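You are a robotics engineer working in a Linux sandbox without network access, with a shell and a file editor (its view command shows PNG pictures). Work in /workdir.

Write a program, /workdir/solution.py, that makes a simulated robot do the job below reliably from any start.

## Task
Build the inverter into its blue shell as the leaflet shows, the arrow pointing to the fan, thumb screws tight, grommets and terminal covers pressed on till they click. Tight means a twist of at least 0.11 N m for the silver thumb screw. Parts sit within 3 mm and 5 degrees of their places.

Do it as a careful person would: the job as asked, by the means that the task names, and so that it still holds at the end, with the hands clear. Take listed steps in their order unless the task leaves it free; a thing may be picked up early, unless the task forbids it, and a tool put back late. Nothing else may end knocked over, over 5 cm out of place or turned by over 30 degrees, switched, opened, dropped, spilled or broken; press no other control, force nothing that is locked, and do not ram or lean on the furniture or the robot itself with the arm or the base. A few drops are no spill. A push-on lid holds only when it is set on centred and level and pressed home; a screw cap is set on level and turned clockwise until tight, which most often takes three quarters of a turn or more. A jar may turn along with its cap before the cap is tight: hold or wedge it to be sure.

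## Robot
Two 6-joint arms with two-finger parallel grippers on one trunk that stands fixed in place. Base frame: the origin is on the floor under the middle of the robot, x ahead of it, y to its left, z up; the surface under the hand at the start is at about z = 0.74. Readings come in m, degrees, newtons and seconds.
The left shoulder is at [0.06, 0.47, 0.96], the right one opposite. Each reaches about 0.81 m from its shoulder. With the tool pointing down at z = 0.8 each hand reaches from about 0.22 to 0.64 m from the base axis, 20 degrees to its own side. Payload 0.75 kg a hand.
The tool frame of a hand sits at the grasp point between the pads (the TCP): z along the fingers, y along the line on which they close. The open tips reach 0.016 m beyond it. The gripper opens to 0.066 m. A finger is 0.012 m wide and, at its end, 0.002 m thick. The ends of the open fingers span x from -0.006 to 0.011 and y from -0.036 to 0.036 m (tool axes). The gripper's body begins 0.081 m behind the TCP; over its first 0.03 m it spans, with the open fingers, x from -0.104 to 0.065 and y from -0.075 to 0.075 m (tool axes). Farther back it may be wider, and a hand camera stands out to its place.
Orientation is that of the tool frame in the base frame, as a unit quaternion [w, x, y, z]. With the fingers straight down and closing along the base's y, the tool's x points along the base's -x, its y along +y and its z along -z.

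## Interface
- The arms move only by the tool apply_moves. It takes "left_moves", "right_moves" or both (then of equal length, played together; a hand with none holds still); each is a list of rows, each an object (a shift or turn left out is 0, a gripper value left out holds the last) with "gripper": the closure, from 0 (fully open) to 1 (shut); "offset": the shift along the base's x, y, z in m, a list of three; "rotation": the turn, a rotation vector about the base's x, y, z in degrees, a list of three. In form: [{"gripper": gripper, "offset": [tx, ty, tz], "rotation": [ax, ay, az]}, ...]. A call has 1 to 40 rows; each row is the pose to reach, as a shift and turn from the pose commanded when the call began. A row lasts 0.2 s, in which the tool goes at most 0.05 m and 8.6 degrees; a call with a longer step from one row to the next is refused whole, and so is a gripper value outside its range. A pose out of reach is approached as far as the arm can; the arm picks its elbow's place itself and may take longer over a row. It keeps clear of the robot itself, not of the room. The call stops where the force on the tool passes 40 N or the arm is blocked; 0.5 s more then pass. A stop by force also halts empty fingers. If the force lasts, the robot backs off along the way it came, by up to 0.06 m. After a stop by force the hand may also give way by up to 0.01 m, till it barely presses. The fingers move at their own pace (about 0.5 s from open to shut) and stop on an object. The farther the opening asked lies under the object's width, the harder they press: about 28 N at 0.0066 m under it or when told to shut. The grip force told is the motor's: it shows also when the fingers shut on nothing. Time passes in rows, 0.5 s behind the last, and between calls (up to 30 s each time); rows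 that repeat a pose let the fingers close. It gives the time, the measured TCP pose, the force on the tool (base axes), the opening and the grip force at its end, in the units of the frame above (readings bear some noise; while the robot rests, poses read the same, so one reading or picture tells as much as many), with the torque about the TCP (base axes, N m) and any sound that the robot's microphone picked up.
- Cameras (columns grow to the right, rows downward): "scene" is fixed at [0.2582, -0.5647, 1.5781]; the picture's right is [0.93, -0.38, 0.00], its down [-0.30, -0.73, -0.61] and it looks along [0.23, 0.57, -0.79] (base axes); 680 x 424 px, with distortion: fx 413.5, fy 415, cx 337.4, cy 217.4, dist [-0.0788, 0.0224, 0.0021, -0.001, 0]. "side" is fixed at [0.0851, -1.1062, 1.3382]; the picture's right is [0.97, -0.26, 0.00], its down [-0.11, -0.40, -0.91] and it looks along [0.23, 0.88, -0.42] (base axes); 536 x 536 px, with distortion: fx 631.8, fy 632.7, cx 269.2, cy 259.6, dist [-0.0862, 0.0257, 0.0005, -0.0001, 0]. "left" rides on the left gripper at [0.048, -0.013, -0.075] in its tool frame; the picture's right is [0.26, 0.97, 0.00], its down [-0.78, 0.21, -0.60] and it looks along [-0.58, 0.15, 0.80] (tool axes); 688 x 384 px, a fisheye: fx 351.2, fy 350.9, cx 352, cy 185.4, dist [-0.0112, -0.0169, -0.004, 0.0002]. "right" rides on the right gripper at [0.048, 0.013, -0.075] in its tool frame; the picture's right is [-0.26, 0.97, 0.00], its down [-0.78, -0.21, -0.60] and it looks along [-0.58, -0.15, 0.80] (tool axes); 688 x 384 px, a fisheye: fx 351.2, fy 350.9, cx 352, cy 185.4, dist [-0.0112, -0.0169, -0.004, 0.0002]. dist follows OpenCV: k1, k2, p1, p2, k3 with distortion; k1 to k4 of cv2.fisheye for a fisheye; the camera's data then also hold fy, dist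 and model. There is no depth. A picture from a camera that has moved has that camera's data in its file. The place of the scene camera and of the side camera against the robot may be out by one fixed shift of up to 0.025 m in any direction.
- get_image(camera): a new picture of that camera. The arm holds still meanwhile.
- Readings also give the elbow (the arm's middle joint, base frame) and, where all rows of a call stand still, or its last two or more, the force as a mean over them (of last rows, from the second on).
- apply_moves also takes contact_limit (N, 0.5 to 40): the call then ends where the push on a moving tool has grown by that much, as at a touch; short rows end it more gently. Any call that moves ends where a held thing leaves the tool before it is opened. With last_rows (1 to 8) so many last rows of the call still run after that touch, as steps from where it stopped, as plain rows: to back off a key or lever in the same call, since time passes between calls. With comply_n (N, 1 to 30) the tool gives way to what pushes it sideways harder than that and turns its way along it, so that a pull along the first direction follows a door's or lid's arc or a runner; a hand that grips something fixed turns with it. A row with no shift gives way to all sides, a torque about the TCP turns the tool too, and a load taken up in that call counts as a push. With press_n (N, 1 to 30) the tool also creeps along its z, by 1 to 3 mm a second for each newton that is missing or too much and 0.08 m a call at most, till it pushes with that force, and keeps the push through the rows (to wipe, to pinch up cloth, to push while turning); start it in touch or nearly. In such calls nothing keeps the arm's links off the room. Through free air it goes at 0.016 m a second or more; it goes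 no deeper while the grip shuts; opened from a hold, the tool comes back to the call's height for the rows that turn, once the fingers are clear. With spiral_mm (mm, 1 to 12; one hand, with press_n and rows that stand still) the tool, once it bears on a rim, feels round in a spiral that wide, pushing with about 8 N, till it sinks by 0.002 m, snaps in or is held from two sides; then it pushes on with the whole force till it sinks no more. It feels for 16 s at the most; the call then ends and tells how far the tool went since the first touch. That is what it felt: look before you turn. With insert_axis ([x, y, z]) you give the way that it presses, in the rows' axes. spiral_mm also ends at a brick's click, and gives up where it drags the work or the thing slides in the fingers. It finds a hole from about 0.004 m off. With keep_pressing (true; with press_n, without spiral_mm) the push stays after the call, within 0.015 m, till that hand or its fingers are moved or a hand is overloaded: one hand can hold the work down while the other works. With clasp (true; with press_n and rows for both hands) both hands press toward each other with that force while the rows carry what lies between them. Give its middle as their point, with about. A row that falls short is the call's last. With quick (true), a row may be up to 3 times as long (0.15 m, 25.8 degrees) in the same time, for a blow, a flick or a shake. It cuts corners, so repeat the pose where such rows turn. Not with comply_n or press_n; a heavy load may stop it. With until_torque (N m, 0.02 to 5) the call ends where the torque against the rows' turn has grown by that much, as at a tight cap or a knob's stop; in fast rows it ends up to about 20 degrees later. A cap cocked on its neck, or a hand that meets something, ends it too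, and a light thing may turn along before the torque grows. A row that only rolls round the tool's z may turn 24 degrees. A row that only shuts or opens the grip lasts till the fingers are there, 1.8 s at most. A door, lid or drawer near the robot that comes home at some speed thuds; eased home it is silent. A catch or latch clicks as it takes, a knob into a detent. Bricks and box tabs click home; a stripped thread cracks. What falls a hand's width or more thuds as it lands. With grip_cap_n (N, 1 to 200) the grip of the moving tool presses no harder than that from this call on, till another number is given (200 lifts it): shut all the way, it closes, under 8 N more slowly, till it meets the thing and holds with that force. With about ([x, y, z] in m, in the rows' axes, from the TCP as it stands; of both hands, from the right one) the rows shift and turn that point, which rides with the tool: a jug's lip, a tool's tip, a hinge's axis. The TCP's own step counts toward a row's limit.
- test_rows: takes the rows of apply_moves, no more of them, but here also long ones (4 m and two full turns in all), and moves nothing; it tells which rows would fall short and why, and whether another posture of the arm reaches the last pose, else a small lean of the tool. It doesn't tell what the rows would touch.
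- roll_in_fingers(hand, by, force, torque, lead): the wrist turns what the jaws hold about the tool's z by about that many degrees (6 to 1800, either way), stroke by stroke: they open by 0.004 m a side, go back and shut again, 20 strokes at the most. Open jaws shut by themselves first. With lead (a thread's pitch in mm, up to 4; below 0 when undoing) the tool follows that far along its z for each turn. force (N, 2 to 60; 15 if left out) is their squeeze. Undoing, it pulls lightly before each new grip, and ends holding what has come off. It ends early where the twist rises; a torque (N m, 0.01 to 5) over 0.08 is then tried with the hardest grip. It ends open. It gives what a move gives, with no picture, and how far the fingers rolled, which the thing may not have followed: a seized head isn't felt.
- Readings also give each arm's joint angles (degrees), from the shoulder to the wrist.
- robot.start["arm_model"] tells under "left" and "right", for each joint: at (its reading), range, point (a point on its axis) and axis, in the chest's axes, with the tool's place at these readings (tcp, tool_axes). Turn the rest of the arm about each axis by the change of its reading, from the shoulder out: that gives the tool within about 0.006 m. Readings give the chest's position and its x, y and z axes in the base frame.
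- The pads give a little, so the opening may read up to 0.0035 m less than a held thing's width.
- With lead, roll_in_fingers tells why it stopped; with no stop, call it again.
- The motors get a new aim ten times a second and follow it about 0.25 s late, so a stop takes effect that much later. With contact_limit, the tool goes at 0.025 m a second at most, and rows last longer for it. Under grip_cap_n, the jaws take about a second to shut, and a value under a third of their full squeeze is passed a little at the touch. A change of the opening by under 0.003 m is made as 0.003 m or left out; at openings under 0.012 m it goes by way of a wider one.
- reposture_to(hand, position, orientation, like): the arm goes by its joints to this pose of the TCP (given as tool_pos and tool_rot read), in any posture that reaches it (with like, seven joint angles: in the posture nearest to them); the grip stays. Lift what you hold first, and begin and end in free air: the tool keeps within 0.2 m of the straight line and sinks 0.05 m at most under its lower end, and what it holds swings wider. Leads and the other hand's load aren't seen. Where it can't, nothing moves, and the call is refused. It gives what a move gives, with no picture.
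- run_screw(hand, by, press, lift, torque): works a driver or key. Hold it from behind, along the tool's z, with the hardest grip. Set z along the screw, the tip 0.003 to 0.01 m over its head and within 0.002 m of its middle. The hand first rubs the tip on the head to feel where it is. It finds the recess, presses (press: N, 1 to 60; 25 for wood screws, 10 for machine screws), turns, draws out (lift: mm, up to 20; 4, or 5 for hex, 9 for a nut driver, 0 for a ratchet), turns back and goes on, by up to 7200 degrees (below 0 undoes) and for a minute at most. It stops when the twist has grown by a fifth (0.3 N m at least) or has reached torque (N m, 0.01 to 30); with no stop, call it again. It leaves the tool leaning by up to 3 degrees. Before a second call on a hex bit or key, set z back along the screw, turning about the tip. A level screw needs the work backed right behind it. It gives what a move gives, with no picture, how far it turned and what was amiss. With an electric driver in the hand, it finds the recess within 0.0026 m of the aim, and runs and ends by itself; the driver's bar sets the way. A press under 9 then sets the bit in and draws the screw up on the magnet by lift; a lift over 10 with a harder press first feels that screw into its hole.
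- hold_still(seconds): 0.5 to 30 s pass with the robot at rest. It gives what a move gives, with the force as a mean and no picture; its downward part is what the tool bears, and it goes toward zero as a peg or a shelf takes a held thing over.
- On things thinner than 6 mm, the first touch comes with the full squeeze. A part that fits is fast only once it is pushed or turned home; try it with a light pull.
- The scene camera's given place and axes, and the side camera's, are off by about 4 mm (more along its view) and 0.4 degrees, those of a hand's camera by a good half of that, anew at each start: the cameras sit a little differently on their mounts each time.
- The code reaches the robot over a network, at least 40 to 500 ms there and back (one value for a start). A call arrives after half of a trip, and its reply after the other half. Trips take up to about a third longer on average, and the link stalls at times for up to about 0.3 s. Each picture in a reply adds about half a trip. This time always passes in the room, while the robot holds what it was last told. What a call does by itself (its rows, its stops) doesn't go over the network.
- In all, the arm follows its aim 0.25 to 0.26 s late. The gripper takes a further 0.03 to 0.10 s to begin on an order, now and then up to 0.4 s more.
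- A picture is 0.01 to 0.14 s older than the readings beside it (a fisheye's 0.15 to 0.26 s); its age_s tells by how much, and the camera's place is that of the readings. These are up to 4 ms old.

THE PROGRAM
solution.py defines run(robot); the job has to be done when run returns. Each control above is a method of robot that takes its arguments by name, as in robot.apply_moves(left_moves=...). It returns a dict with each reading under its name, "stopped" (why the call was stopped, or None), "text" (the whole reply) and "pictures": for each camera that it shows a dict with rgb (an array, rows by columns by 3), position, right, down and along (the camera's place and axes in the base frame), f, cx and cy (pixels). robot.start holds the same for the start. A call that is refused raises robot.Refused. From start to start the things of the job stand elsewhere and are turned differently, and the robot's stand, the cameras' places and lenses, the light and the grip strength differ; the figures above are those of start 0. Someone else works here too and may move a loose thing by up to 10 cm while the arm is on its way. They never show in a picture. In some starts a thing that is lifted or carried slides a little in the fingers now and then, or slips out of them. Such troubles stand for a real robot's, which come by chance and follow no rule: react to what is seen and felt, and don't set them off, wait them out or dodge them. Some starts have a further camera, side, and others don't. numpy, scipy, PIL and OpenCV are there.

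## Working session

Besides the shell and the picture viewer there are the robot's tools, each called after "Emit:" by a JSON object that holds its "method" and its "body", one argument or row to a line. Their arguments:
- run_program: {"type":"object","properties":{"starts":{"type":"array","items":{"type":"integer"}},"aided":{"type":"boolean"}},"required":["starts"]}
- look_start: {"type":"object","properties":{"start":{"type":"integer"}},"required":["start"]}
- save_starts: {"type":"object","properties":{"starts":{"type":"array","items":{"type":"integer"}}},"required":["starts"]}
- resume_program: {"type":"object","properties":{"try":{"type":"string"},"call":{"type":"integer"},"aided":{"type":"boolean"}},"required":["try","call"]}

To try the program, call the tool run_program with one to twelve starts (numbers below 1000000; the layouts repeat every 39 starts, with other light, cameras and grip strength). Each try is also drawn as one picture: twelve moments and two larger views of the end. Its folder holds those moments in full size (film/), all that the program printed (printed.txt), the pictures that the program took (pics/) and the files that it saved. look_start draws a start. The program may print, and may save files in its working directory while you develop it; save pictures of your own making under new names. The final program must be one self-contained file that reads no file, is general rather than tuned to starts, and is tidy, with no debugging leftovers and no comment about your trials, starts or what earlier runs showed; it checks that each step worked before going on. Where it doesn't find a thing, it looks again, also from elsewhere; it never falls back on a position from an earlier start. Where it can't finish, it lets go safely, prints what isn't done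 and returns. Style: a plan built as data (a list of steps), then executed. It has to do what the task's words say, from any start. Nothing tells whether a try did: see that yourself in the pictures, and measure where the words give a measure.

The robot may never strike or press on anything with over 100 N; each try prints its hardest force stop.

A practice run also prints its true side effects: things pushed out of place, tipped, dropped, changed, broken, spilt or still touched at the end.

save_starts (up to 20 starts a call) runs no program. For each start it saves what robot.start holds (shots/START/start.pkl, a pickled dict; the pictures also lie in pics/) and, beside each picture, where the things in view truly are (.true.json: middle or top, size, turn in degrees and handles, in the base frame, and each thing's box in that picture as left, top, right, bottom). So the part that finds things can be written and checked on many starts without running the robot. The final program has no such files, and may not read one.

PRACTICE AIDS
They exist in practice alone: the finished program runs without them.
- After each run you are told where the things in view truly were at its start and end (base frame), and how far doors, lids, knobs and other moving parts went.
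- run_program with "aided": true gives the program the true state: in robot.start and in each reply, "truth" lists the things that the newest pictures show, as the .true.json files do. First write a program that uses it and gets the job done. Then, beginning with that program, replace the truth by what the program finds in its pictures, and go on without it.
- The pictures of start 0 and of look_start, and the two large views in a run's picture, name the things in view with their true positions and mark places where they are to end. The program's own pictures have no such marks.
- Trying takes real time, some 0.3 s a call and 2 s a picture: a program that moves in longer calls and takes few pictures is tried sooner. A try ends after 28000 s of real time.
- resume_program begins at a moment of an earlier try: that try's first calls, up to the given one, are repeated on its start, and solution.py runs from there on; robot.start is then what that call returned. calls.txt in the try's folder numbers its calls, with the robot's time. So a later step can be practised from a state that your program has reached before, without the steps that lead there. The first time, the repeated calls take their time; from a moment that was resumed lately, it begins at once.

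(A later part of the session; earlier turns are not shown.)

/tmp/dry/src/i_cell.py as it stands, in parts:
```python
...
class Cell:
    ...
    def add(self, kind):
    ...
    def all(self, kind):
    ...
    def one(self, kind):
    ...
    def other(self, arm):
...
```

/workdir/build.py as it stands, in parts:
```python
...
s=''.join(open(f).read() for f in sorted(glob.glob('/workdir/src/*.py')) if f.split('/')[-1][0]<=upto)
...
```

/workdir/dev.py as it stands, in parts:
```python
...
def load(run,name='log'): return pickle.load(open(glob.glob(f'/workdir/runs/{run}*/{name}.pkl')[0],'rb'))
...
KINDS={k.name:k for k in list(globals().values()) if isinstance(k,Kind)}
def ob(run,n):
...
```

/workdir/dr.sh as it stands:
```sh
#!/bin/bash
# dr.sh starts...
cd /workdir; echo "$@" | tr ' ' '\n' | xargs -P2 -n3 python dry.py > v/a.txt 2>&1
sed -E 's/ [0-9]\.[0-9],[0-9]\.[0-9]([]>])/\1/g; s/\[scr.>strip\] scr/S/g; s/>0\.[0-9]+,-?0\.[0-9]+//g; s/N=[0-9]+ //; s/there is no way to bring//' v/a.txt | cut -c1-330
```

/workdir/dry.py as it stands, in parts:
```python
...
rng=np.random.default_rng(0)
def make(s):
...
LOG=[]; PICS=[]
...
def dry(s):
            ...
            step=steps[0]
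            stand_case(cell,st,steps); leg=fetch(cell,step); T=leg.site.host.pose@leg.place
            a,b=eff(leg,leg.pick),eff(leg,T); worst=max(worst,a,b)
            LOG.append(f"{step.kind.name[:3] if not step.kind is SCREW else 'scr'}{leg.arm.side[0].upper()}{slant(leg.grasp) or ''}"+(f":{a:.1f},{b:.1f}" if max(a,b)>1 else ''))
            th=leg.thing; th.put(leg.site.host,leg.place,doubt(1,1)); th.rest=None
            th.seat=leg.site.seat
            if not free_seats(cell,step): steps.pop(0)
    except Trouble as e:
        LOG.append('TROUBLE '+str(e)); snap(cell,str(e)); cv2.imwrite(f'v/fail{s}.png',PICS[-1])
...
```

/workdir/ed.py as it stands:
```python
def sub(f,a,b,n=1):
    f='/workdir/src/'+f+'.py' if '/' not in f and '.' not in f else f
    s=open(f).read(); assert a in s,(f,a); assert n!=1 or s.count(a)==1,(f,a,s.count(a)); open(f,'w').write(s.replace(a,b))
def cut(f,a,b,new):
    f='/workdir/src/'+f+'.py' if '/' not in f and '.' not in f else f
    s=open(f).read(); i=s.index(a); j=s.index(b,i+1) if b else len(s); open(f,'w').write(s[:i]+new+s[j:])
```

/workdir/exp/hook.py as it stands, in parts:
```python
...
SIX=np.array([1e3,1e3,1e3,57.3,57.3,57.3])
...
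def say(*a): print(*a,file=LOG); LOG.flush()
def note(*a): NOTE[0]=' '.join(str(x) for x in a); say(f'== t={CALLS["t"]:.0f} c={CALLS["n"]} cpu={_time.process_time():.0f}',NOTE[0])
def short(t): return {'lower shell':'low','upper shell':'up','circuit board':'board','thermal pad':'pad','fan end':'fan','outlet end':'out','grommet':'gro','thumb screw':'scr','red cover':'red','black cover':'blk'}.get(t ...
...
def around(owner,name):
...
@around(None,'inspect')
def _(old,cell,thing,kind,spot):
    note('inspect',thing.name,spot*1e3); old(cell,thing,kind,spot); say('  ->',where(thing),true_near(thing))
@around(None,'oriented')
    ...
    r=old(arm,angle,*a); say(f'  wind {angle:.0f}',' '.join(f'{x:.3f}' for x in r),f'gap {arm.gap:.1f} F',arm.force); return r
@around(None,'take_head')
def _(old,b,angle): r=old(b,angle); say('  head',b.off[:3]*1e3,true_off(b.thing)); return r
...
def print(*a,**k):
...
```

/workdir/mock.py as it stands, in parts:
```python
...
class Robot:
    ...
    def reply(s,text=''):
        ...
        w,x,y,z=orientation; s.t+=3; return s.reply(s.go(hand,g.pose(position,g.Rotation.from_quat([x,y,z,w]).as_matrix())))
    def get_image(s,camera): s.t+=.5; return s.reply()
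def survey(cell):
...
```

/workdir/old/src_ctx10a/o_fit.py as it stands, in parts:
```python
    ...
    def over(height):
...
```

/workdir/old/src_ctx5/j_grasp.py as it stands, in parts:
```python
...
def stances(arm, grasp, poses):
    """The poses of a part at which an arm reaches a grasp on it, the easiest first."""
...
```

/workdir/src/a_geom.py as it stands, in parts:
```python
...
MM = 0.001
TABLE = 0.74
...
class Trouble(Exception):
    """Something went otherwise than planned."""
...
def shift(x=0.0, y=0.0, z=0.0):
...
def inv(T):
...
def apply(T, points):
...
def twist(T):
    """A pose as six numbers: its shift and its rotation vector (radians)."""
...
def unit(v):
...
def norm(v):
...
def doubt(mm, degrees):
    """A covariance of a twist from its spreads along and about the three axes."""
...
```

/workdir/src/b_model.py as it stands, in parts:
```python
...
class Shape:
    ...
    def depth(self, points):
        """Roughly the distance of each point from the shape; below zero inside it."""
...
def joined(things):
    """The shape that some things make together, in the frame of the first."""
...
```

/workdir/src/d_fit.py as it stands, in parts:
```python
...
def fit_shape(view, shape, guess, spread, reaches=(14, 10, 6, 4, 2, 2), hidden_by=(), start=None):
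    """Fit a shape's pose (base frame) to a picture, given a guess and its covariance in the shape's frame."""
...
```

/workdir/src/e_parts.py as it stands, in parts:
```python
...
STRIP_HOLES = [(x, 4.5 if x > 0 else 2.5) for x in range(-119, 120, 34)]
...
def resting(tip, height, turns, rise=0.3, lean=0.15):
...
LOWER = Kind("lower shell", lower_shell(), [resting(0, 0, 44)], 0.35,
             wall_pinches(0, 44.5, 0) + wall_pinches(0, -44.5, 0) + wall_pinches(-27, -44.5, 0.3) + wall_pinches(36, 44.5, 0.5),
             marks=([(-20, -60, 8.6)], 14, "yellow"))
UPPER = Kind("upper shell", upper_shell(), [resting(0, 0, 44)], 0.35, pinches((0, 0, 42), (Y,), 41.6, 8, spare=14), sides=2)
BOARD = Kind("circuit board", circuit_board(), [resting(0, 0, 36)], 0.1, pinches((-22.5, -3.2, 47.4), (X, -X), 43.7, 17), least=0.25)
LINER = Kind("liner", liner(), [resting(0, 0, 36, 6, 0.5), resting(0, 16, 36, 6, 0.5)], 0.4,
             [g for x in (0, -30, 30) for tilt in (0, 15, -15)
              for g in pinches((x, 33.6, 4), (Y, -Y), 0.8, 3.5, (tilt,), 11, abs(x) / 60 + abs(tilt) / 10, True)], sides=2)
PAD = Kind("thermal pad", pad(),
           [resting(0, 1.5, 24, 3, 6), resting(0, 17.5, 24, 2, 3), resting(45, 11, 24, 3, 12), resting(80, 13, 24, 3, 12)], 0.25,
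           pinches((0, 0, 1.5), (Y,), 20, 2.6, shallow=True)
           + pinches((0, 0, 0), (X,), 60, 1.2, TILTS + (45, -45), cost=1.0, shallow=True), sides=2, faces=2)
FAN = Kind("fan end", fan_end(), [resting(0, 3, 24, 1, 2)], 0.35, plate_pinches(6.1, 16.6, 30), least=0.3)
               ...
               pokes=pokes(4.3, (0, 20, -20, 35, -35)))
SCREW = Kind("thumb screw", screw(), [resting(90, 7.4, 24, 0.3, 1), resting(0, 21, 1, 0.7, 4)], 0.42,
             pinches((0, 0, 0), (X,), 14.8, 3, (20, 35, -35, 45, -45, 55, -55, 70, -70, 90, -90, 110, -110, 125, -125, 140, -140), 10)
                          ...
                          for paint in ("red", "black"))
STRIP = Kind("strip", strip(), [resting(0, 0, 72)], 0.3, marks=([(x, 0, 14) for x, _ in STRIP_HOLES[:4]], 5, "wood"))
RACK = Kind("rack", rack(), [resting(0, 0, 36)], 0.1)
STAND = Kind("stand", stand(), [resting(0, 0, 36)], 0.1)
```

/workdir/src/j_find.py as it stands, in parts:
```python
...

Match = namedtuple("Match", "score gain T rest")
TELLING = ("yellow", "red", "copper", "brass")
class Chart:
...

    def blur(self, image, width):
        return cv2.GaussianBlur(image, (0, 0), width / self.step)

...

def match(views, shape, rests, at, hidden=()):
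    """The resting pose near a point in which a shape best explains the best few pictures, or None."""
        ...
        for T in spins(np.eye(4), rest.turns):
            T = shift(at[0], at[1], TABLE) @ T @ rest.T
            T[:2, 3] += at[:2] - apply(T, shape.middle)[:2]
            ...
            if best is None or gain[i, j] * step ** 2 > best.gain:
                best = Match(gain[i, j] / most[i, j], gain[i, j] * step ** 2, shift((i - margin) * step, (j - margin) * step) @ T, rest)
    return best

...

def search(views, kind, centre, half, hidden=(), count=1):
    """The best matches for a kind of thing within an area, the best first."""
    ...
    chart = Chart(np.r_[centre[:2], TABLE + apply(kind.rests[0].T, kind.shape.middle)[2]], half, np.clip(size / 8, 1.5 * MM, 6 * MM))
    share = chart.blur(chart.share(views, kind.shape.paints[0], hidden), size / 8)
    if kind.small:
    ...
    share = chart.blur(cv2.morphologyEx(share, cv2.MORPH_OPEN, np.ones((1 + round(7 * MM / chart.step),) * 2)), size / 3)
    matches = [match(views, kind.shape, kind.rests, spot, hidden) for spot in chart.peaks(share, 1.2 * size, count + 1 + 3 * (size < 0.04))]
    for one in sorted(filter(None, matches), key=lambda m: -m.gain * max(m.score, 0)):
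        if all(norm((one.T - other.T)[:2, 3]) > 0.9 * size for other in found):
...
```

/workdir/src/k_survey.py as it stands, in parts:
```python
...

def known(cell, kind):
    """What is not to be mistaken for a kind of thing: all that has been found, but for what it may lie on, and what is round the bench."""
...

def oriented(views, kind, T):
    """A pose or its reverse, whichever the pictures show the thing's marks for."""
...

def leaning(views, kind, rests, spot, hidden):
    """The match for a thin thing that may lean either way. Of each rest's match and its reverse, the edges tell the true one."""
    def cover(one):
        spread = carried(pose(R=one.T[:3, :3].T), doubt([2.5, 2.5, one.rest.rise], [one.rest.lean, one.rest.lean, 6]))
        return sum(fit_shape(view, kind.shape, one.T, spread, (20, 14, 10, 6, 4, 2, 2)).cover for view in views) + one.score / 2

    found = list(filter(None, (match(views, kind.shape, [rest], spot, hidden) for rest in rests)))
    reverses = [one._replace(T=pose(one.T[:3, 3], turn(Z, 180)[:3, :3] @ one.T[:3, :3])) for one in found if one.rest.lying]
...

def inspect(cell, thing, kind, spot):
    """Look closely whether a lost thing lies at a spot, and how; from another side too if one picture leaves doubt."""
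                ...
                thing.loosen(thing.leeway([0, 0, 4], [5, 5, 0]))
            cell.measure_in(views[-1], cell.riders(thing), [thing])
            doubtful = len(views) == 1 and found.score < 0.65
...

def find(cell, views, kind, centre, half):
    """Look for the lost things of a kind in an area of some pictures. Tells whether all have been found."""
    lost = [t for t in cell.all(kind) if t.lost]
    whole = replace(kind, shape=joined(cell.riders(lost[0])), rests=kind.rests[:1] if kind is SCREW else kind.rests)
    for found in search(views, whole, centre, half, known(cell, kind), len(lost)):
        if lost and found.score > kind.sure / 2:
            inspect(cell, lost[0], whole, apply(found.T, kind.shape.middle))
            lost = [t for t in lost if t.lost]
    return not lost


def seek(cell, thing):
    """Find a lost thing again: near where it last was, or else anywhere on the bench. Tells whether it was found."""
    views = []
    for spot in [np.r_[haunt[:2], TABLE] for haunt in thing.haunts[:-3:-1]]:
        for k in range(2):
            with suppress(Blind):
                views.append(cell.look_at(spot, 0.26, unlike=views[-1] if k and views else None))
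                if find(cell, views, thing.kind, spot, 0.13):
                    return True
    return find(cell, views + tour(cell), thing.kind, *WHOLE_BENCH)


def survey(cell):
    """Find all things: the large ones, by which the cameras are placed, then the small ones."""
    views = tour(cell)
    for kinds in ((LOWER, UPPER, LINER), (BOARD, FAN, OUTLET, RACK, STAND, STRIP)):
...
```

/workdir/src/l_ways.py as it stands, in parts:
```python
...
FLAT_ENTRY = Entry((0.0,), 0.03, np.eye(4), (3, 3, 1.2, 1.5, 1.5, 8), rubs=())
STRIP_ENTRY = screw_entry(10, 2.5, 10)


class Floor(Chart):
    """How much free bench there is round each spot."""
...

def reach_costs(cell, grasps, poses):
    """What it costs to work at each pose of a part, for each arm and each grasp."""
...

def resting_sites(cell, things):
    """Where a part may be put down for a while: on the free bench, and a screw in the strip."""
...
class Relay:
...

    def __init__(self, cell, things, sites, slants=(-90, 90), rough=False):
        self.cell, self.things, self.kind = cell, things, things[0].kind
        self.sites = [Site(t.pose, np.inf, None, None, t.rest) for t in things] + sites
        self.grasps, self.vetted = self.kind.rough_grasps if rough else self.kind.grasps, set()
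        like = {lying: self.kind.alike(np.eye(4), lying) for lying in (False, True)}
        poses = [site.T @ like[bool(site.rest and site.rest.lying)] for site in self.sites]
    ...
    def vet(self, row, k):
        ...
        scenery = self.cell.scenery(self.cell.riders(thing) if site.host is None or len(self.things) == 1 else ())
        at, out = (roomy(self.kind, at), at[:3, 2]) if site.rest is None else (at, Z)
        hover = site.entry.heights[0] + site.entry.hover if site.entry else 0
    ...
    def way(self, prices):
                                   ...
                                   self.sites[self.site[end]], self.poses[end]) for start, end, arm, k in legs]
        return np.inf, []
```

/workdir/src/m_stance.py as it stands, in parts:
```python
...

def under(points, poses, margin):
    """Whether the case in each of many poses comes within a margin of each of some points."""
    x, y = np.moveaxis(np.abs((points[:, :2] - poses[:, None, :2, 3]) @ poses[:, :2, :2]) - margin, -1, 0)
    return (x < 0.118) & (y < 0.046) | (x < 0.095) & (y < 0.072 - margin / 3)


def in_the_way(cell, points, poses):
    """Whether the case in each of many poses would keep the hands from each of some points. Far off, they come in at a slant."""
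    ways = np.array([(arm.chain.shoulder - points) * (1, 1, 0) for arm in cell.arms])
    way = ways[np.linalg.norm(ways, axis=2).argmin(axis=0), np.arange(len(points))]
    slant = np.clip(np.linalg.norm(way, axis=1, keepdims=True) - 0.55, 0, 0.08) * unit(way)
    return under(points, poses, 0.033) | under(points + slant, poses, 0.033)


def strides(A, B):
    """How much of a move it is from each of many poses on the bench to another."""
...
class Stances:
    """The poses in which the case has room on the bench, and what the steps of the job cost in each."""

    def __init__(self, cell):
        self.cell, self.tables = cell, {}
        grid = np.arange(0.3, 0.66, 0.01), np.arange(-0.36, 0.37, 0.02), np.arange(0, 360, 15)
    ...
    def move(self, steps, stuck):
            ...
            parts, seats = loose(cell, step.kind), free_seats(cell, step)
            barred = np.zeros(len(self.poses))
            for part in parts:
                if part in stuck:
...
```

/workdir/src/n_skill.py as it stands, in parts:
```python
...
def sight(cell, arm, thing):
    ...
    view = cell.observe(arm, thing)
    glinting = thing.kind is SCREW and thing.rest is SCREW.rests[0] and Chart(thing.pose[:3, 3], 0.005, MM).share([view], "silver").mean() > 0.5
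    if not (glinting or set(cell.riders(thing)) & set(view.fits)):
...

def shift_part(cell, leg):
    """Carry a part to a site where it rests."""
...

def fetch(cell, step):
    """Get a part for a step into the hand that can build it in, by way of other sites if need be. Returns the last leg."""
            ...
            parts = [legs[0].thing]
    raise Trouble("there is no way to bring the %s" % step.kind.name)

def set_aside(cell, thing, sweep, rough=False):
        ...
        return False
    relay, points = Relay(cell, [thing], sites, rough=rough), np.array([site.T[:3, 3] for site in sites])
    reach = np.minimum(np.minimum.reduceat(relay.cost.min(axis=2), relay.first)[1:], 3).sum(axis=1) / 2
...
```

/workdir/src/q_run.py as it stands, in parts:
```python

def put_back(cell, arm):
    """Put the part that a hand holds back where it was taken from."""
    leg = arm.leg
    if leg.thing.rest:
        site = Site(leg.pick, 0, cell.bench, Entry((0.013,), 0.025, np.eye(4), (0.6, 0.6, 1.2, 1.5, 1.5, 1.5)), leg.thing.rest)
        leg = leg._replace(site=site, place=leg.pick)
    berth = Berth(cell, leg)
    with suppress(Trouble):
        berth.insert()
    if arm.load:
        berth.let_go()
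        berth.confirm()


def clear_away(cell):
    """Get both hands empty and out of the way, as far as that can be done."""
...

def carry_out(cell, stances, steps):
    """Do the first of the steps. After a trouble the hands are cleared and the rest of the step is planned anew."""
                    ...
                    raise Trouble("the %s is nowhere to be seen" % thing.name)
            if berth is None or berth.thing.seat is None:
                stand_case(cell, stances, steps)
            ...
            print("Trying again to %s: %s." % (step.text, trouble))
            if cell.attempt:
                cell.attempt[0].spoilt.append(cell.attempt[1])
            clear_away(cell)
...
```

```bash
cd /workdir && cat > /tmp/e3.py <<'E'
from ed import *
sub('src/e_parts.py','(Y,), 20, 2.6, shallow=True)','(Y,), 20, 3.4, shallow=True)')
# ---- relay
sub('src/l_ways.py','''    def __init__(self, cell, things, sites, slants=(-90, 90), rough=False):
        self.cell, self.things, self.kind = cell, things, things[0].kind
        self.sites = [Site(t.pose, np.inf, None, None, t.rest) for t in things] + sites
        self.grasps, self.vetted = self.kind.rough_grasps if rough else self.kind.grasps, set()
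''','''    def __init__(self, cell, things, sites, slants=(-90, 90), grasps=None):
        self.cell, self.things, self.kind = cell, things, things[0].kind
        sunk = [min(0, headroom([(t.shape, np.eye(4))], t.pose)) for t in things]
        self.sites = [Site(shift(z=-z) @ t.pose, np.inf, None, None, t.rest) for t, z in zip(things, sunk)] + sites
        self.grasps, self.vetted = grasps or self.kind.grasps, set()
''')
sub('src/l_ways.py','''if site.rest is None else (at, Z)''','''if site.rest is None else (shift(z=0.002) @ at, Z)''')
sub('src/l_ways.py','''        return np.inf, []
''','''        return np.inf, []

    def outlets(self, arm):
        """The legs by which an arm may put down the part that it holds: the easiest one for each sort of site."""
        side, away = self.cell.arms.index(arm), np.linalg.norm((self.poses - self.poses[0])[:, :2, 3], axis=1)
        prices = self.fees[self.site] + away / 0.15 + in_the_way(self.cell, self.poses[:, :3, 3], self.cell.one(LOWER).pose[None])[0]
        while np.isfinite(total := self.cost[:, side, 0] + prices).any():
            row = total.argmin()
            site = self.sites[self.site[row]]
            if not self.vet(row, 0):
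                yield Leg(self.things[0], arm, self.grasps[0], self.poses[0], site, self.poses[row])
                prices[np.array([other.rest is site.rest for other in self.sites])[self.site]] = np.inf
''')
cut('src/l_ways.py','def resting_sites(cell, things):','    for x, _ in STRIP_HOLES','''def resting_sites(cell, things, anyhow=False):
    """Where a part may be put down for a while: on the free bench, and a screw in the strip. With `anyhow`, also tipped over."""
    kind, sites = things[0].kind, []
    moving = cell.riders(things[0]) if len(things) == 1 else ()
    floor = Floor(cell.scenery(moving) + cell.bounds)
    tipped = kind.small and (anyhow or kind is not SCREW and any(t.rest and t.rest.lying for t in things))
    for rest in [] if kind in (FAN, OUTLET) else kind.rests[:1] + [TOPPLING if kind is SCREW else kind.rests[-1]] * tipped:
        yaws = [0] if rest.turns == 1 else range(0, 360 if rest.lying else 360 // kind.sides, 30)
        apart = 0.035 if rest.lying else 0.025
        poses = level_poses(np.arange(0.225, 0.66, apart), np.arange(-0.4, 0.41, apart), yaws) @ rest.T
        sites += [Site(T, 2 + max(0, 1 - free / 0.05) + rest.lying + 8 * (rest is TOPPLING), cell.bench, FLAT_ENTRY, rest)
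                  for T, free in zip(poses, floor.clearance(kind.shape, poses)) if free > 0.012]
''')
sub('src/l_ways.py','STRIP_ENTRY = screw_entry(10, 2.5, 10)\n','''STRIP_ENTRY = screw_entry(10, 2.5, 10)
RACK_ENTRY = Entry((0.013,), 0.025, np.eye(4), (0.6, 0.6, 1.2, 1.5, 1.5, 1.5))
TOPPLING = resting(55, 11.3, 24)  # a screw that the hand cannot lay quite flat
''')
cut('src/m_stance.py','def under(points','def strides(','')
sub('src/l_ways.py','def reach_costs(','''def under(points, poses, margin):
    """Whether the case in each of many poses comes within a margin of each of some points."""
    x, y = np.moveaxis(np.abs((points[:, :2] - poses[:, None, :2, 3]) @ poses[:, :2, :2]) - margin, -1, 0)
    return (x < 0.118) & (y < 0.046) | (x < 0.095) & (y < 0.072 - margin / 3)


def in_the_way(cell, points, poses):
    """Whether the case in each of many poses would keep the hands from each of some points. Far off, they come in at a slant."""
    ways = np.array([(arm.chain.shoulder - points) * (1, 1, 0) for arm in cell.arms])
    way = ways[np.linalg.norm(ways, axis=2).argmin(axis=0), np.arange(len(points))]
    slant = np.clip(np.linalg.norm(way, axis=1, keepdims=True) - 0.55, 0, 0.08) * unit(way)
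    return under(points, poses, 0.033) | under(points + slant, poses, 0.033)


def reach_costs(''')
sub('src/n_skill.py','Relay(cell, [thing], sites, rough=rough), np','Relay(cell, [thing], sites, grasps=rough and thing.kind.rough_grasps), np')
cut('src/n_skill.py','def shift_part(cell, leg):','def fetch(','''def put_down(cell, leg):
    """Leave a held part at a site where it rests. One that may roll is looked for anew."""
    berth = Berth(cell, leg)
    berth.insert()
    berth.let_go()
    if leg.site.rest.lying or not berth.seen():
        leg.thing.lose()
        if not seek(cell, leg.thing):
            raise Trouble("the %s is nowhere to be seen" % leg.thing.name)


def shift_part(cell, leg):
    leg = anchored(leg)
    pick(cell, leg)
    put_down(cell, leg)


''')
sub('src/n_skill.py','''    raise Trouble("there is no way to bring the %s" % step.kind.name)''','''    raise NoWay("there is no way to bring the %s" % step.kind.name)''')
cut('src/q_run.py','def put_back(cell, arm):','def clear_away','''def put_back(cell, arm):
    """Put down the part that a hand holds at the easiest site, or else where it was taken from."""
    leg, thing = arm.leg, arm.load
    relay = Relay(cell, [thing], resting_sites(cell, [thing], anyhow=True), grasps=[leg.grasp._replace(T=inv(thing.T))])
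    origin = Site(leg.pick, 0, cell.bench, RACK_ENTRY, thing.rest or thing.kind.rests[0])
    for way in itertools.chain(relay.outlets(arm), [leg._replace(site=origin, place=leg.pick)]):
        with suppress(Trouble):
            put_down(cell, anchored(way))
        if arm.load is None:
            return
    arm.drop()


''')
cut('src/q_run.py','def carry_out(','            if berth is None or','''def find_lost(cell, step, sought):
    """Look for all that is lost; for what the step can do without, only once."""
    for thing in cell.things:
        needed = thing.kind in (step.kind, LOWER) or (thing.kind, step.kind) == (STRIP, SCREW)
        if thing.lost and thing.kind not in (RACK, STAND) and (needed or thing not in sought) and not seek(cell, thing):
            sought.append(thing)
            if needed:
                raise Trouble("the %s is nowhere to be seen" % thing.name)


def carry_out(cell, stances, steps):
    """Do the first of the steps. After a trouble the hands are cleared and the rest of the step is planned anew."""
    step, case, berth, troubles, sought = steps[0], cell.one(LOWER), None, 0, []
    while berth or free_seats(cell, step):
        try:
            if troubles and not case.lost:
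                cell.look_at(case.middle, 0.25)
            find_lost(cell, step, sought)
''')
sub('src/q_run.py','''            if cell.attempt:
''','''            if isinstance(trouble, NoWay):
                stances.barred.append((step, case.pose))
            elif cell.attempt:
''')
sub('src/m_stance.py','self.cell, self.tables = cell, {}','self.cell, self.tables, self.barred = cell, {}, []')
sub('src/m_stance.py','''"""The poses in which the case has room on the bench, and what the steps of the job cost in each."""''','''"""The poses in which the case has room on the bench, and what the steps of the job cost in each.

    `barred` lists steps with poses of the case in which there turned out to be no way to do them.
    """''')
sub('src/m_stance.py','''            barred = np.zeros(len(self.poses))
''','''            barred = sum((NEVER * (strides(self.poses, T) < 0.3) for failed, T in self.barred if failed is step), np.zeros(len(self.poses)))
''')
# ---- looking on top of things
sub('src/j_find.py','''    def blur(self, image, width):''','''    def relief(self, scenery):
        """How high the scenery stands over the bench at each cell, where it is broad enough to bear a part."""
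        heights, broad = np.zeros(self.points.shape[:2], np.float32), np.ones((1 + 2 * round(4 * MM / self.step),) * 2)
        for corners in sorted((apply(T, solid.corners) for shape, T in scenery for solid in shape.solids), key=lambda c: c[:, 2].max()):
            cv2.fillConvexPoly(heights, cv2.convexHull(self.cells(corners)[:, ::-1].round().astype(np.int32)), corners[:, 2].max() - TABLE)
        return cv2.morphologyEx(cv2.morphologyEx(heights, cv2.MORPH_CLOSE, broad), cv2.MORPH_OPEN, broad)

    def blur(self, image, width):''')
sub('src/j_find.py','''Match = namedtuple("Match", "score gain T rest")''','''Match = namedtuple("Match", "score gain T rest level")  # level: how high over the bench the thing's support is''')
sub('src/j_find.py','def match(views, shape, rests, at, hidden=()):','def match(views, shape, rests, at, hidden=(), level=0.0):')
sub('src/j_find.py','T = shift(at[0], at[1], TABLE) @ T @ rest.T','T = shift(at[0], at[1], TABLE + level) @ T @ rest.T')
sub('src/j_find.py','''(j - margin) * step) @ T, rest)''','''(j - margin) * step) @ T, rest, level)''')
cut('src/j_find.py','def search(views, kind, centre, half, hidden=(), count=1):','    share = chart.blur(chart.share','''def search(views, kind, centre, half, hidden=(), count=1, supports=()):
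    """The best matches for a kind of thing within an area, on the bench or on top of some `supports`; the best first."""
    size, height, found = kind.shape.radius, TABLE + apply(kind.rests[0].T, kind.shape.middle)[2], []
    chart = Chart(np.r_[centre[:2], height], half, np.clip(size / 8, 1.5 * MM, 6 * MM))
    chart.points[..., 2] += chart.relief(supports)
''')
sub('src/j_find.py','''    matches = [match(views, kind.shape, kind.rests, spot, hidden) for spot in chart.peaks(share, 1.2 * size, count + 1 + 3 * (size < 0.04))]
''','''    spots = chart.peaks(share, 1.2 * size, count + 1 + 3 * (size < 0.04))
    matches = [match(views, kind.shape, kind.rests, spot, hidden, round(spot[2] - height, 4)) for spot in spots]
''')
cut('src/k_survey.py','def known(cell, kind):','def oriented','''def supports(cell, kind):
    """The large things on which a kind of thing would show if it had fallen there."""
    paint = kind.shape.paints[0]
    return [t for t in cell.things if not (t.lost or t.kind.small or paint in t.shape.paints)
            and (paint != "silver" or t.shape.paints[0] in ("blue", "wood")) or not t.watched]


def known(cell, kind, atop=False):
    """What is not to be mistaken for a kind of thing: all that has been found, but for what it may lie on, and what is round the bench."""
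    holder = STRIP if kind.small else {LINER: STAND, PAD: STAND, FAN: RACK, OUTLET: RACK}.get(kind)
    beyond = [(shape, shift(x=-0.014) @ T) for shape, T in cell.bounds[:1] if kind not in (LOWER, UPPER)]
    return cell.scenery(supports(cell, kind) if atop else cell.all(holder))[:-1] + beyond


''')
sub('src/k_survey.py','def leaning(views, kind, rests, spot, hidden):','def leaning(views, shape, rests, spot, hidden, level):')
sub('src/k_survey.py','fit_shape(view, kind.shape, one.T','fit_shape(view, shape, one.T')
sub('src/k_survey.py','(match(views, kind.shape, [rest], spot, hidden) for','(match(views, shape, [rest], spot, hidden, level) for')
cut('src/k_survey.py','def inspect(cell, thing, kind, spot):','            cell.measure_in(views[-1]','''def inspect(cell, thing, kind, spot, level):
    """Look closely whether a lost thing lies at a spot, and how; from another side too if one picture leaves doubt."""
    views, strip, thin = [], cell.one(STRIP), thing.kind is PAD
    rests = thing.kind.rests if not level and strip.shape.depth(apply(inv(strip.pose), [spot]))[0] < 0 else kind.rests
    with suppress(Blind):
        while len(views) < 2:
            views.append(cell.look_at(spot, 0.14 + 0.8 * kind.shape.radius, unlike=views[0] if views else None))
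            found = (leaning if thin else match)(views, kind.shape, rests, spot, known(cell, thing.kind, level > 0), level)
            if found is None or found.score < kind.sure or thin and len(views) == 1:
                continue
            thing.lie(oriented(views, kind, found.T), found.rest, 2, 10)
            if level or thing.haunts and not kind.small and thing.kind is not LOWER:
                thing.loosen(thing.leeway([0, 0, 4], [5, 5, 0]))
''')
cut('src/k_survey.py','def find(cell, views','def survey(','''def find(cell, views, kind, centre, half):
    """Look for the lost things of a kind in an area of some pictures, then on top of other things. Tells whether all have been found."""
    lost = [t for t in cell.all(kind) if t.lost]
    whole = replace(kind, shape=joined(cell.riders(lost[0])), rests=kind.rests[:1] if kind is SCREW else kind.rests)
    for atop in (False, True):
        below = [(t.shape, t.pose) for t in supports(cell, kind) if atop]
        for found in search(views, whole, centre, half, known(cell, kind, atop), len(lost), below) if lost else ():
            if lost and found.score > kind.sure / (1 if atop else 2) and (found.level > 0) == atop:
                inspect(cell, lost[0], whole, apply(found.T, kind.shape.middle), found.level)
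                lost = [t for t in lost if t.lost]
    return not lost


def seek(cell, thing):
    """Find a lost thing again: near where it last was, or else anywhere on the bench. Tells whether it was found."""
    views = []
    for spot in [np.r_[haunt[:2], TABLE] for haunt in thing.haunts[:-3:-1]]:
        for k in range(2):
            with suppress(Blind):
                views.append(cell.look_at(spot, 0.26, unlike=views[-1] if k and views else None))
                if find(cell, views, thing.kind, spot, 0.13):
                    return True
    return find(cell, views + tour(cell), thing.kind, *WHOLE_BENCH)


''')
E
PYTHONPATH=$PYTHONPATH:. python /tmp/e3.py; grep -n -A3 "class Trouble\|class Blind\|class Stopped" src/*.py; grep -n "def joined" -A5 src/b_model.py;  grep -n "self.paints" src/b_model.py
```

```text
src/a_geom.py:21:class Trouble(Exception):
src/a_geom.py-22-    """Something went otherwise than planned."""
src/a_geom.py-23-
src/a_geom.py-24-
src/a_geom.py:25:class Blind(Trouble):
src/a_geom.py-26-    """No camera can get to see a spot."""
src/a_geom.py-27-
src/a_geom.py-28-
src/a_geom.py:29:class Stopped(Trouble):
src/a_geom.py-30-    """The robot broke off a move."""
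src/a_geom.py-31-
src/a_geom.py-32-
112:def joined(things):
113-    """The shape that some things make together, in the frame of the first."""
114-    return Shape([Solid(apply(inv(things[0].pose) @ t.pose, s.corners) / MM, s.paint, s.crease, s.drawn) for t in things for s in t.kind.shape.solids],
115-                 things[0].shape.spacing / MM)
116-
117-
41:        self.paints = np.array([s.paint for s in solids] + [""])
```

```bash
cd /workdir && cat > /tmp/e4.py <<'E'
from ed import *
sub('src/a_geom.py','class Stopped(Trouble):','''class NoWay(Trouble):
    """The hands cannot get a part to its seat while the case stands as it does."""


class Stopped(Trouble):''')
sub('src/k_survey.py','''    views, strip, thin = [], cell.one(STRIP), thing.kind is PAD
    rests = thing.kind.rests if not level and strip.shape.depth(apply(inv(strip.pose), [spot]))[0] < 0 else kind.rests
''','''    views, rests, strip, thin = [], kind.rests, cell.one(STRIP), thing.kind is PAD
    if thing.kind is SCREW and strip.shape.depth(apply(inv(strip.pose), [spot]) * (1, 1, 0))[0] <= 0:
        rests, level = SCREW.rests[1:], 0
''')
sub('src/e_parts.py','resting(0, 21, 1, 0.7, 4)], 0.42','resting(0, 21, 1, 0.7, 4), resting(90, 21.4, 24, 0.5, 5)], 0.42')
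sub('src/n_skill.py','thing.rest is SCREW.rests[0] and Chart','thing.rest and thing.rest.lying and Chart')
sub('exp/hook.py','''def _(old,cell,thing,kind,spot):
    note('inspect',thing.name,spot*1e3); old(cell,thing,kind,spot);''','''def _(old,cell,thing,kind,spot,level):
    note('inspect',thing.name,spot*1e3,level); old(cell,thing,kind,spot,level);''')
sub('exp/hook.py','''@around(None,'take_head')''','''@around(None,'bears_twist')
def _(old,arm): r=old(arm); say('  bears',r); return r
@around(None,'put_back')
def _(old,cell,arm): note('put back',short(arm.load),twist(arm.leg.grasp.T@arm.load.T)*SIX); old(cell,arm)
@around(None,'take_head')''')
sub('mock.py','''    def get_image(s''','''    def roll_in_fingers(s,hand,**k): s.gap[hand]=22; s.t+=4; return s.reply('the twist at the wrist rose to the torque asked for'*(rng.random()<.7))
    def get_image(s''')
E
PYTHONPATH=$PYTHONPATH:. python /tmp/e4.py; grep -n "def depth" -A8 src/b_model.py; echo "{}" > exp/skip.txt; python build.py exp/hook.py && (python mock.py 3 | tail -5; python mock.py 9 0.02 | tail -12; grep -c "put back" /tmp/mock/log.txt; grep -A3 Traceback /tmp/mock/log.txt | head)
```

```text
46:    def depth(self, points):
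47-        """Roughly the distance of each point from the shape; below zero inside it."""
48-        d = points @ self.planes[:, :3].T + self.planes[:, 3]
49-        return np.maximum.reduceat(d, self.first, axis=1).min(axis=1)
50-
51-    def cast(self, eye, rays):
52-        """For each ray from the eye: how far it gets, the solid it meets (-1 for none), the normal there."""
53-        height = (self.planes[:, :3] @ eye + self.planes[:, 3]).astype(np.float32)
54-        slope = rays.astype(np.float32) @ self.planes[:, :3].T.astype(np.float32)
3100 lines
mock 3: robot 1874 s, real 66 s
FAILED thumb screw enough
mock 9: robot 2021 s, real 101 s
3
```

```bash
cd /workdir && sed -i 's/\[spot\]) \* (1, 1, 0))\[0\] <= 0:/[np.r_[spot[:2], TABLE + 0.007]]))[0] < 0:/' src/k_survey.py && grep -n "strip.shape.depth" src/k_survey.py && grep "TROUBLE" /tmp/mock/log.txt | cut -c1-120 | sed 's/ < .*//' | sort | uniq -c | sort -rn | head -12; python - <<'E'
from ed import *
sub('dry.py','''            stand_case(cell,st,steps); leg=fetch(cell,step); T=''','''            stand_case(cell,st,steps)
            try: leg=fetch(cell,step)
            except NoWay:
                LOG.append('NOWAY'); st.barred.append((step,cell.one(LOWER).pose))
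                if len(st.barred)>4: raise
                continue
            T=''')
E
(timeout 3000 ./dr.sh $(seq 0 38) > v/dry_all.txt 2>&1 &); sleep 570; cat v/a.txt | wc -l
```

```text
76:    if thing.kind is SCREW and strip.shape.depth(apply(inv(strip.pose), [np.r_[spot[:2], TABLE + 0.007]]))[0] < 0:
      8    TROUBLE ('the right hand was stopped by chance',) @ play
      7    TROUBLE ('the left hand was stopped by chance',) @ play
25
```

```bash
cd /workdir && cat > /tmp/t4.py <<'E'
from dev import *
import re
for f in sorted(glob.glob('runs/03[257]_start*/log.txt')):
    run=f.split('/')[1]; L=open(f).read().split('\n'); seen=set()
    for i,l in enumerate(L):
        m=re.search(r' seek (\w+)',l)
        if not m: continue
        n=next((int(x.split()[0][1:]) for x in L[i+1:i+4] if re.match(r' o\d+ ',x)),None)
        if n is None: continue
        d=pickle.load(open(f'runs/{run}/o{n:03d}.pkl','rb'))
        for t in d['truth']:
            if ('screw' in t['name'] or 'gromm' in t['name'] or 'pad' in t['name'] or 'cover' in t['name']) and t['centre'][2]>.7515 and 35<t['tilt']<145 and not 'cover' in t['name']:
                key=(t['name'],round(t['centre'][2]*300))
                if key not in seen: seen.add(key); print(run,n,m.group(1),t['name'][-7:],(np.array(t['centre'])*1e3).round(),t['tilt'])
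E
PYTHONPATH=$PYTHONPATH:. python /tmp/t4.py; sleep 300; cat v/dry_all.txt | sort -n | sed -E 's/^([0-9]+) [0-9]+ /\1 /; s/(gro|lin|cir|the|fan|out|upp|S|scr|red|bla)([LR])-?[0-9]* /\1\2 /g' | awk '{n=gsub(/<drag/,"<drag"); m=gsub(/\[/,"["); printf "%s %s %s drags=%d shifts=%d %s %s\n",$1,$2,$3,n,m,(/NOWAY/?"NOWAY":""),(/TROUBLE/?"TROUBLE":"")}'
```

```text
035_start1 35 gro2 mal pad [496. 344. 752.] 48
035_start1 140 scr0 b screw [414. -67. 809.] 90
035_start12 36 scr0 mal pad [496. 244. 752.] 49
035_start12 251 scr2 b screw [ 371. -130.  807.] 65
035_start12 310 scr0 b screw [ 383. -131.  809.] 90
035_start2 191 scr1 b screw [437.  63. 809.] 90
035_start3 127 pad mal pad [412.  71. 781.] 75
035_start3 466 pad mal pad [437. -42. 775.] 89
035_start6 107 scr0 b screw [376. -16. 809.] 90
035_start6 342 red b screw [306. 212. 761.] 90
035_start8 663 scr0 b screw [ 428. -139.  809.] 90
035_start9 363 liner b screw [ 365. -120.  806.] 54
037_start2 157 scr3 b screw [328.   7. 756.] 88
037_start2 235 scr2 b screw [436.  52. 809.] 90
```

```bash
cd /workdir && cat > /tmp/t5.py <<'E'
from dev import *
class C: pass
def cell_of(v):
    c=Cell.__new__(Cell); c.belief=Belief(); c.things=[]; c.bounds=v.bounds
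    for n,T in v.things:
        t=c.add(KINDS[n])
        if T[2,3]>0: t.lie(T,t.kind.rests[0],1,1)
    up,low=c.one(UPPER),c.one(LOWER)
    if norm((up.pose-low.pose)[:2,3])<.01:
        low.shape=joined([low,up])
        for k in (UPPER,BOARD,PAD,LINER): c.one(k).watched=False
    return c
for run,n,kind,p in [('035_start1',140,SCREW,(414,-67)),('035_start12',251,SCREW,(371,-130)),('035_start12',310,SCREW,(383,-131)),('035_start2',191,SCREW,(437,63)),('035_start3',127,PAD,(412,71)),('035_start6',107,SCREW,(376,-16)),('035_start6',342,SCREW,(306,212)),('037_start2',235,SCREW,(436,52))]:
    V=[ob(run,n),ob(run,n+1)]; c=cell_of(V[0]); below=[(t.shape,t.pose) for t in supports(c,kind)]; k=replace(kind,rests=kind.rests[:1]) if kind is SCREW else kind
    for m in (1,2):
        r=search(V[:m],k,np.r_[p,740]*MM,.13,known(c,kind,True),1,below)
        print(run,n,m,p,' '.join(f'{x.score:.2f}@{(x.T[:3,3]*1e3).round().astype(int).tolist()}' for x in r[:4]))
E
PYTHONPATH=$PYTHONPATH:. python /tmp/t5.py; sleep 100;  cat v/dry_all.txt | sort -n | sed -E 's/^([0-9]+) [0-9]+ /\1 /' | awk '{n=gsub(/<drag/,"<drag"); m=gsub(/\[/,"["); printf "%s %s d%d s%d %s %s; ",$1,$3,n,m,(/NOWAY/?"NOWAY":""),(/TROUBLE/?"TROUBLE":"")}'; wc -l v/a.txt
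```

```text
035_start1 140 1 (414, -67) 0.55@[411, -64, 809]
035_start1 140 2 (414, -67) 0.24@[411, -64, 809]
035_start12 251 1 (371, -130) 
035_start12 251 2 (371, -130) 
035_start12 310 1 (383, -131) 0.84@[280, -253, 747]
035_start12 310 2 (383, -131) 0.89@[275, -255, 747]
035_start2 191 1 (437, 63) 0.72@[447, 84, 747]
035_start2 191 2 (437, 63) 0.47@[389, 108, 747] 0.37@[320, 166, 747] 0.03@[445, 82, 747]
035_start3 127 1 (412, 71) 0.13@[390, 113, 762]
035_start3 127 2 (412, 71) 0.08@[388, 113, 762] 0.00@[355, -22, 752] 0.00@[398, 38, 796]
035_start6 107 1 (376, -16) 0.80@[390, -25, 747]
035_start6 107 2 (376, -16) 0.05@[260, -26, 747]
035_start6 342 1 (306, 212) 
035_start6 342 2 (306, 212) 
037_start2 235 1 (436, 52) 0.70@[514, 198, 747] 0.07@[344, 197, 747]
037_start2 235 2 (436, 52) 0.49@[514, 198, 747] 0.05@[344, 197, 747]
0 worst=1.4 d1 s5  ; 0.337,0.240 [ d0 s5  ; 0.434,-0.043 [0.3 d0 s5  ; 0.570,-0.176 [inf d0 s5  ; 0.777,-0.331 [inf d0 s5  ; 1 worst=1.4 d0 s6  ; 2 worst=0.9 d1 s9  ; 3 worst=1.8 d1 s5  ; 4 worst=1.0 d1 s11  ; 5 worst=1.0 d1 s8  ; 6 worst=1.5 d1 s10  ; 7 worst=1.1 d1 s10  ; 8 worst=1.5 d4 s5 NOWAY ; 9 worst=1.0 d1 s7  ; 10 worst=2.7 d3 s11  ; 11 worst=1.6 d1 s8  ; 12 worst=1.1 d1 s9  ; 13 worst=1.0 d2 s8  ; 14 worst=1.1 d1 s11  ; 15 worst=0.9 d1 s7  ; 16 worst=1.1 d1 s10  ; 17 worst=0.2 d0 s9 NOWAY TROUBLE; 18 worst=1.0 d1 s5  ; 19 worst=1.1 d2 s7  ; 20 worst=1.1 d0 s8  ; 21 worst=0.9 d2 s9  ; 22 worst=0.9 d1 s6  ; 23 worst=1.2 d1 s6  ; 24 worst=1.3 d2 s6  ; 25 worst=2.8 d1 s10  ; 26 worst=1.0 d3 s7 NOWAY ; 27 worst=0.9 d1 s9  ; 28 worst=3.8 d0 s7  ; 29 worst=0.4 d0 s5 NOWAY TROUBLE; 30 worst=1.4 d0 s7  ; 31 worst=1.5 d1 s7  ; 32 worst=3.0 d1 s10  ; 33 worst=1.1 d1 s7  ; 34 worst=1.9 d5 s5 NOWAY TROUBLE; 35 worst=1.4 d1 s10  ; 36 worst=1.3 d2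 s7  ; 37 worst=3.1 d5 s5 NOWAY TROUBLE; 38 worst=1.0 d1 s7  ; 43 v/a.txt
```

```bash
cd /workdir && python - <<'E'
from ed import *
sub('src/j_find.py','''    chart.points[..., 2] += chart.relief(supports)
''','''    relief = chart.relief(supports)
    chart.points[..., 2] += relief
''')
sub('src/j_find.py','''hidden), size / 8)''','''hidden) * (relief > 0 if supports else 1), size / 8)''')
sub('src/j_find.py','''on the bench or on top of some `supports`''','''on the bench or else on top of `supports`''')
sub('src/k_survey.py',''' and (found.level > 0) == atop:''',''':''')
E
PYTHONPATH=$PYTHONPATH:. python /tmp/t5.py; grep -A1 "^17 \|^29 \|^34 \|^37 \|^8 \|^26 " v/a.txt | grep -v "^--\|^9 \|^18 \|^27 \|^30 \|^35 \|^38 " | sed -E 's/\[scr.>strip[^]]*\] scr/S/g; s/N=[0-9]+ //' | cut -c1-640
```

```text
035_start1 140 1 (414, -67) 0.55@[411, -64, 809]
035_start1 140 2 (414, -67) 0.24@[411, -64, 809]
035_start12 251 1 (371, -130) 
035_start12 251 2 (371, -130) 
035_start12 310 1 (383, -131) 
035_start12 310 2 (383, -131) 
035_start2 191 1 (437, 63) 
035_start2 191 2 (437, 63) 
035_start3 127 1 (412, 71) 0.13@[390, 113, 762]
035_start3 127 2 (412, 71) 0.08@[388, 113, 762] 0.00@[355, -22, 752] 0.00@[398, 38, 796]
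035_start6 107 1 (376, -16) 
035_start6 107 2 (376, -16) 
035_start6 342 1 (306, 212) 
035_start6 342 2 (306, 212) 
037_start2 235 1 (436, 52) 
037_start2 235 2 (436, 52) 
8 257 45s worst=1.5 [scrL*>0.26,0.06 1.1,0.5] groR groL [sheL>0.46,0.08/0 0.1,0.1] groL groL linL cirL theL fanR-20 <dragL 0.44,0.02/-75 0.2,0.2> outR uppR30 scrR55 scrL55 [scrR>0.58,-0.40 0.0,0.0] scrR45 [scrL>0.58,0.41 0.0,0.0] scrL45 <dragL 0.47,0.04/0 0.3,0.7> NOWAY <dragL 0.48,0.10/15 0.5,0.3> [covR>0.42,-0.05 0.4,0.4] redL45:1.0,1.5 NOWAY <dragL 0.54,0.10/15 0.5,0.6> blaR45
15 229 47s worst=0.9 groL groR [sheL>0.39,0.02/75 0.1,0.2] groL [groR>0.23,-0.05 0.0,0.0] groL linL cirL15 [padL>0.30,0.20 0.6,0.8] theL fanR [scrR>0.26,-0.19 0.0,0.0] <dragL 0.41,-0.02/105 0.2,0.2> outR30 uppR15 scrR55 [scrR>0.58,-0.40 0.0,0.0] scrR45 [scrR>0.58,-0.40 0.0,0.0] scrR45 [scrR>0.33,-0.15 0.0,0.0] scrL55 redR-45 blaR-45
17 233 29s worst=0.2 [sheL>0.57,0.10/150 0.6,0.3] groL [groR>0.38,0.03 0.1,0.1] groL [scrR>0.36,0.06 0.1,0.1] [sheL>0.54,-0.02/90 0.6,0.6] [groR>0.55,-0.38 0.4,0.6] groR NOWAY [sheL>0.54,0.06/90 0.5,0.5] NOWAY [sheL>0.56,0.04/120 0.3,0.3] NOWAY [sheL>0.58,0.08/150 0.3,0.3] NOWAY [sheL>0.59,0.10/-165 0.3,0.3] NOWAY TROUBLE there is no way to bring the grommet 
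   0.434,-0.043 ax-60 [0.3 0.1][inf inf] | 0.642,0.177 ax0 [0.3 inf][inf inf] held [inf inf]
26 237 46s worst=1.0 [scrL*>0.26,-0.05 0.2,0.2] groL groL groL [scrL*>0.26,0.09 1.5,0.5] [sheL>0.46,0.04/0 0.0,0.0] groR linL cirL15 theL fanR-10 <dragL 0.42,0.08/-90 0.5,0.4> outR-10 uppR30 scrR55 [scrL>0.51,0.27 0.0,0.0] scrL45 [scrR>0.51,-0.29 0.0,0.0] scrR45 [scrL>0.51,0.27 0.5,0.0] scrL45 <dragL 0.48,0.12/15 0.2,0.2> [covR>0.42,-0.02 0.1,0.1] redL45 NOWAY <dragL 0.50,0.16/30 0.2,0.2> blaR45
29 246 30s worst=0.4 [covR>0.50,-0.02 0.1,0.1] groL groL [sheL>0.55,0.14/-135 0.1,0.1] groL [sheL>0.50,0.10/0 0.1,0.2] groL linL cirL [padL>0.38,0.33 2.1,0.8] theL fanR30 [covR>0.32,-0.10 0.1,0.1] NOWAY NOWAY NOWAY NOWAY NOWAY TROUBLE there is no way to bring the outlet end 
   0.570,-0.176 ax0 [inf 0.1][inf 0.1] | 0.612,0.100 ax0 [inf inf][inf inf] held [ inf 0.12]
34 241 34s worst=1.9 groL [sheL>0.50,0.02/-90 0.1,0.1] groR [scrL>strip 0.4,1.1] [sheL>0.51,0.10/15 0.3,0.6] groL [groR>0.32,0.08 0.6,0.3] groL linL cirL-15 theL fanR30 <dragL 0.46,0.00/-90 0.7,0.4> outR uppR30 scrR20 scrR55 scrR55:0.4,1.3 scrL55:1.9,1.1 [covR>0.32,-0.15 0.0,0.0] redL-45 NOWAY <dragL 0.47,0.06/-90 0.5,0.5> NOWAY <dragL 0.52,0.10/-90 0.3,0.5> NOWAY <dragL 0.52,0.06/-75 0.5,0.5> NOWAY <dragL 0.55,0.08/-60 0.5,0.5> NOWAY TROUBLE there is no way to bring the black cover 
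   0.777,-0.331 ax0 [inf inf][inf inf] | 0.508,0.207 ax120 [ 0. inf][ 0. inf] held [inf inf]
37 225 52s worst=3.1 groL groL [sheL>0.47,0.16/-90 0.0,0.0] groL groL:1.6,0.0 linL [sheL>0.51,0.12/0 0.0,0.0] cirL [padL>0.45,0.28 0.6,0.6] theL fanR40 <dragL 0.46,0.12/-90 0.3,0.2> outR20:0.2,1.3 [sheR>0.35,-0.15 0.0,0.0] uppL30:3.1,0.3 scrR45 scrL55:1.1,0.9 [scrR>0.36,-0.08 0.0,0.0] scrR45 NOWAY <dragL 0.52,0.16/30 0.2,0.2> NOWAY <dragL 0.53,0.18/75 0.2,0.2> NOWAY <dragL 0.49,0.14/90 0.2,0.2> NOWAY <dragL 0.47,0.20/90 0.2,0.2> NOWAY TROUBLE there is no way to bring the thumb screw 
   0.337,0.240 ax-112 [ 0. inf][inf inf] | 0.433,0.099 ax0 [0.1 0.6][0.5 1.3] held [inf inf]
```

```bash
cd /workdir && cat lay.py | head -50; cat > /tmp/t6.py <<'E'
from dry import *
for s in range(39):
    cell=make(s); out=[]
    for t in cell.things:
        if not t.kind.grasps: continue
        r=Relay(cell,[t],[]); c=r.cost.min(); 
        if c>1.5: out.append(f'{t.name}{(t.middle[:2]*1e3).round()} {c:.1f}')
    if out: print(s,*out)
E
PYTHONPATH=$PYTHONPATH:. python /tmp/t6.py; python - <<'E'
import cv2,numpy as np
cv2.imwrite('v/see.png',np.hstack([cv2.resize(cv2.imread(f'v/fail{s}.png'),None,fx=1.3,fy=1.3) for s in (17,29,37)]))
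E
```

```text
from dev import *
from tab import truth
exec(open('exp/aid.py').read().split('KINDS=')[0])
KIND={'lower':LOWER,'upper':UPPER,'fan':FAN,'outlet':OUTLET,'board':BOARD,'liner':LINER,'pad':PAD,'grommet':GROMMET,'screw':SCREW,'cover':BLACK_COVER}
def layout(s):
    out=[]
    for t in truth(s):
        k=[k for k in KIND if k in t['name']][0]; out.append((KIND[k],true_pose(t)))
    dx,dy=[T for k,T in out if k is LINER][0][:2,3]-(.475,.295)
    out+=[(STRIP,flat(.31+dx,.02+dy,90)),(RACK,flat(.52+dx,-.2385+dy)),(STAND,flat(.51+dx,.295+dy,-90))]
    return out,(dx,dy)
def draw(items,title='',sc=400):
    im=np.full((int(.72*sc),int(1.2*sc),3),235,np.uint8)
    px=lambda P:np.c_[(0.6-P[:,1])*sc,(0.85-P[:,0])*sc].round().astype(np.int32)
    col={'blue':(200,80,0),'green':(0,130,0),'pale':(150,220,200),'pink':(200,150,255),'black':(0,0,0),'silver':(128,128,128),'wood':(60,130,190),'red':(0,0,255),'yellow':(0,220,255)}
    for y in (.47,-.47):
        for r in (.585,.70): cv2.circle(im,tuple(map(int,px(np.array([[.06,y]]))[0])),int(r*sc),(190,190,190),1)
    for sh,T in sorted(items,key=lambda i:i[0].paints[0]!='wood'):
        for so in sh.solids:
            if so.paint in col and (so is sh.solids[0] or so.paint in('yellow','blue','red')): cv2.fillConvexPoly(im,cv2.convexHull(px(apply(T,so.corners))),col[so.paint])
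            elif len(sh.solids)<=3 and so.paint=='any': cv2.polylines(im,[cv2.convexHull(px(apply(T,so.corners)))],True,(0,0,0))
    cv2.putText(im,title,(4,14),0,.45,(0,0,200),1); cv2.rectangle(im,(0,0),(im.shape[1]-1,im.shape[0]-1),(0,0,0)); return im
if __name__=='__main__':
    ims=[]
    for s in range(39):
        L,d=layout(s); ims.append(draw([(k.shape,T) for k,T in L],f'{s} {d[0]:.2f},{d[1]:.2f} n={len(L)}',300))
    ims+=[ims[0]*0]
    cv2.imwrite('v/lay.png',np.vstack([np.hstack(ims[i:i+5]) for i in range(0,40,5)]))
4 thumb screw[605. -32.] inf
14 thermal pad[572. 245.] 2.7 thumb screw[ 631. -214.] inf thumb screw[617.  18.] inf
16 thumb screw[568. -32.] 1.8
17 thumb screw[ 710. -232.] inf
20 thumb screw[538. -23.] inf
21 thumb screw[593.  75.] inf
26 thumb screw[605. 198.] inf thumb screw[623.  40.] inf
30 grommet[675.  91.] 2.4
32 thumb screw[594. -30.] inf black cover[ 759. -281.] 3.0
34 black cover[ 777. -331.] inf
35 thumb screw[588.  40.] inf thumb screw[575. -20.] inf
38 thumb screw[617. 146.] inf thumb screw[ 609. -127.] inf
```

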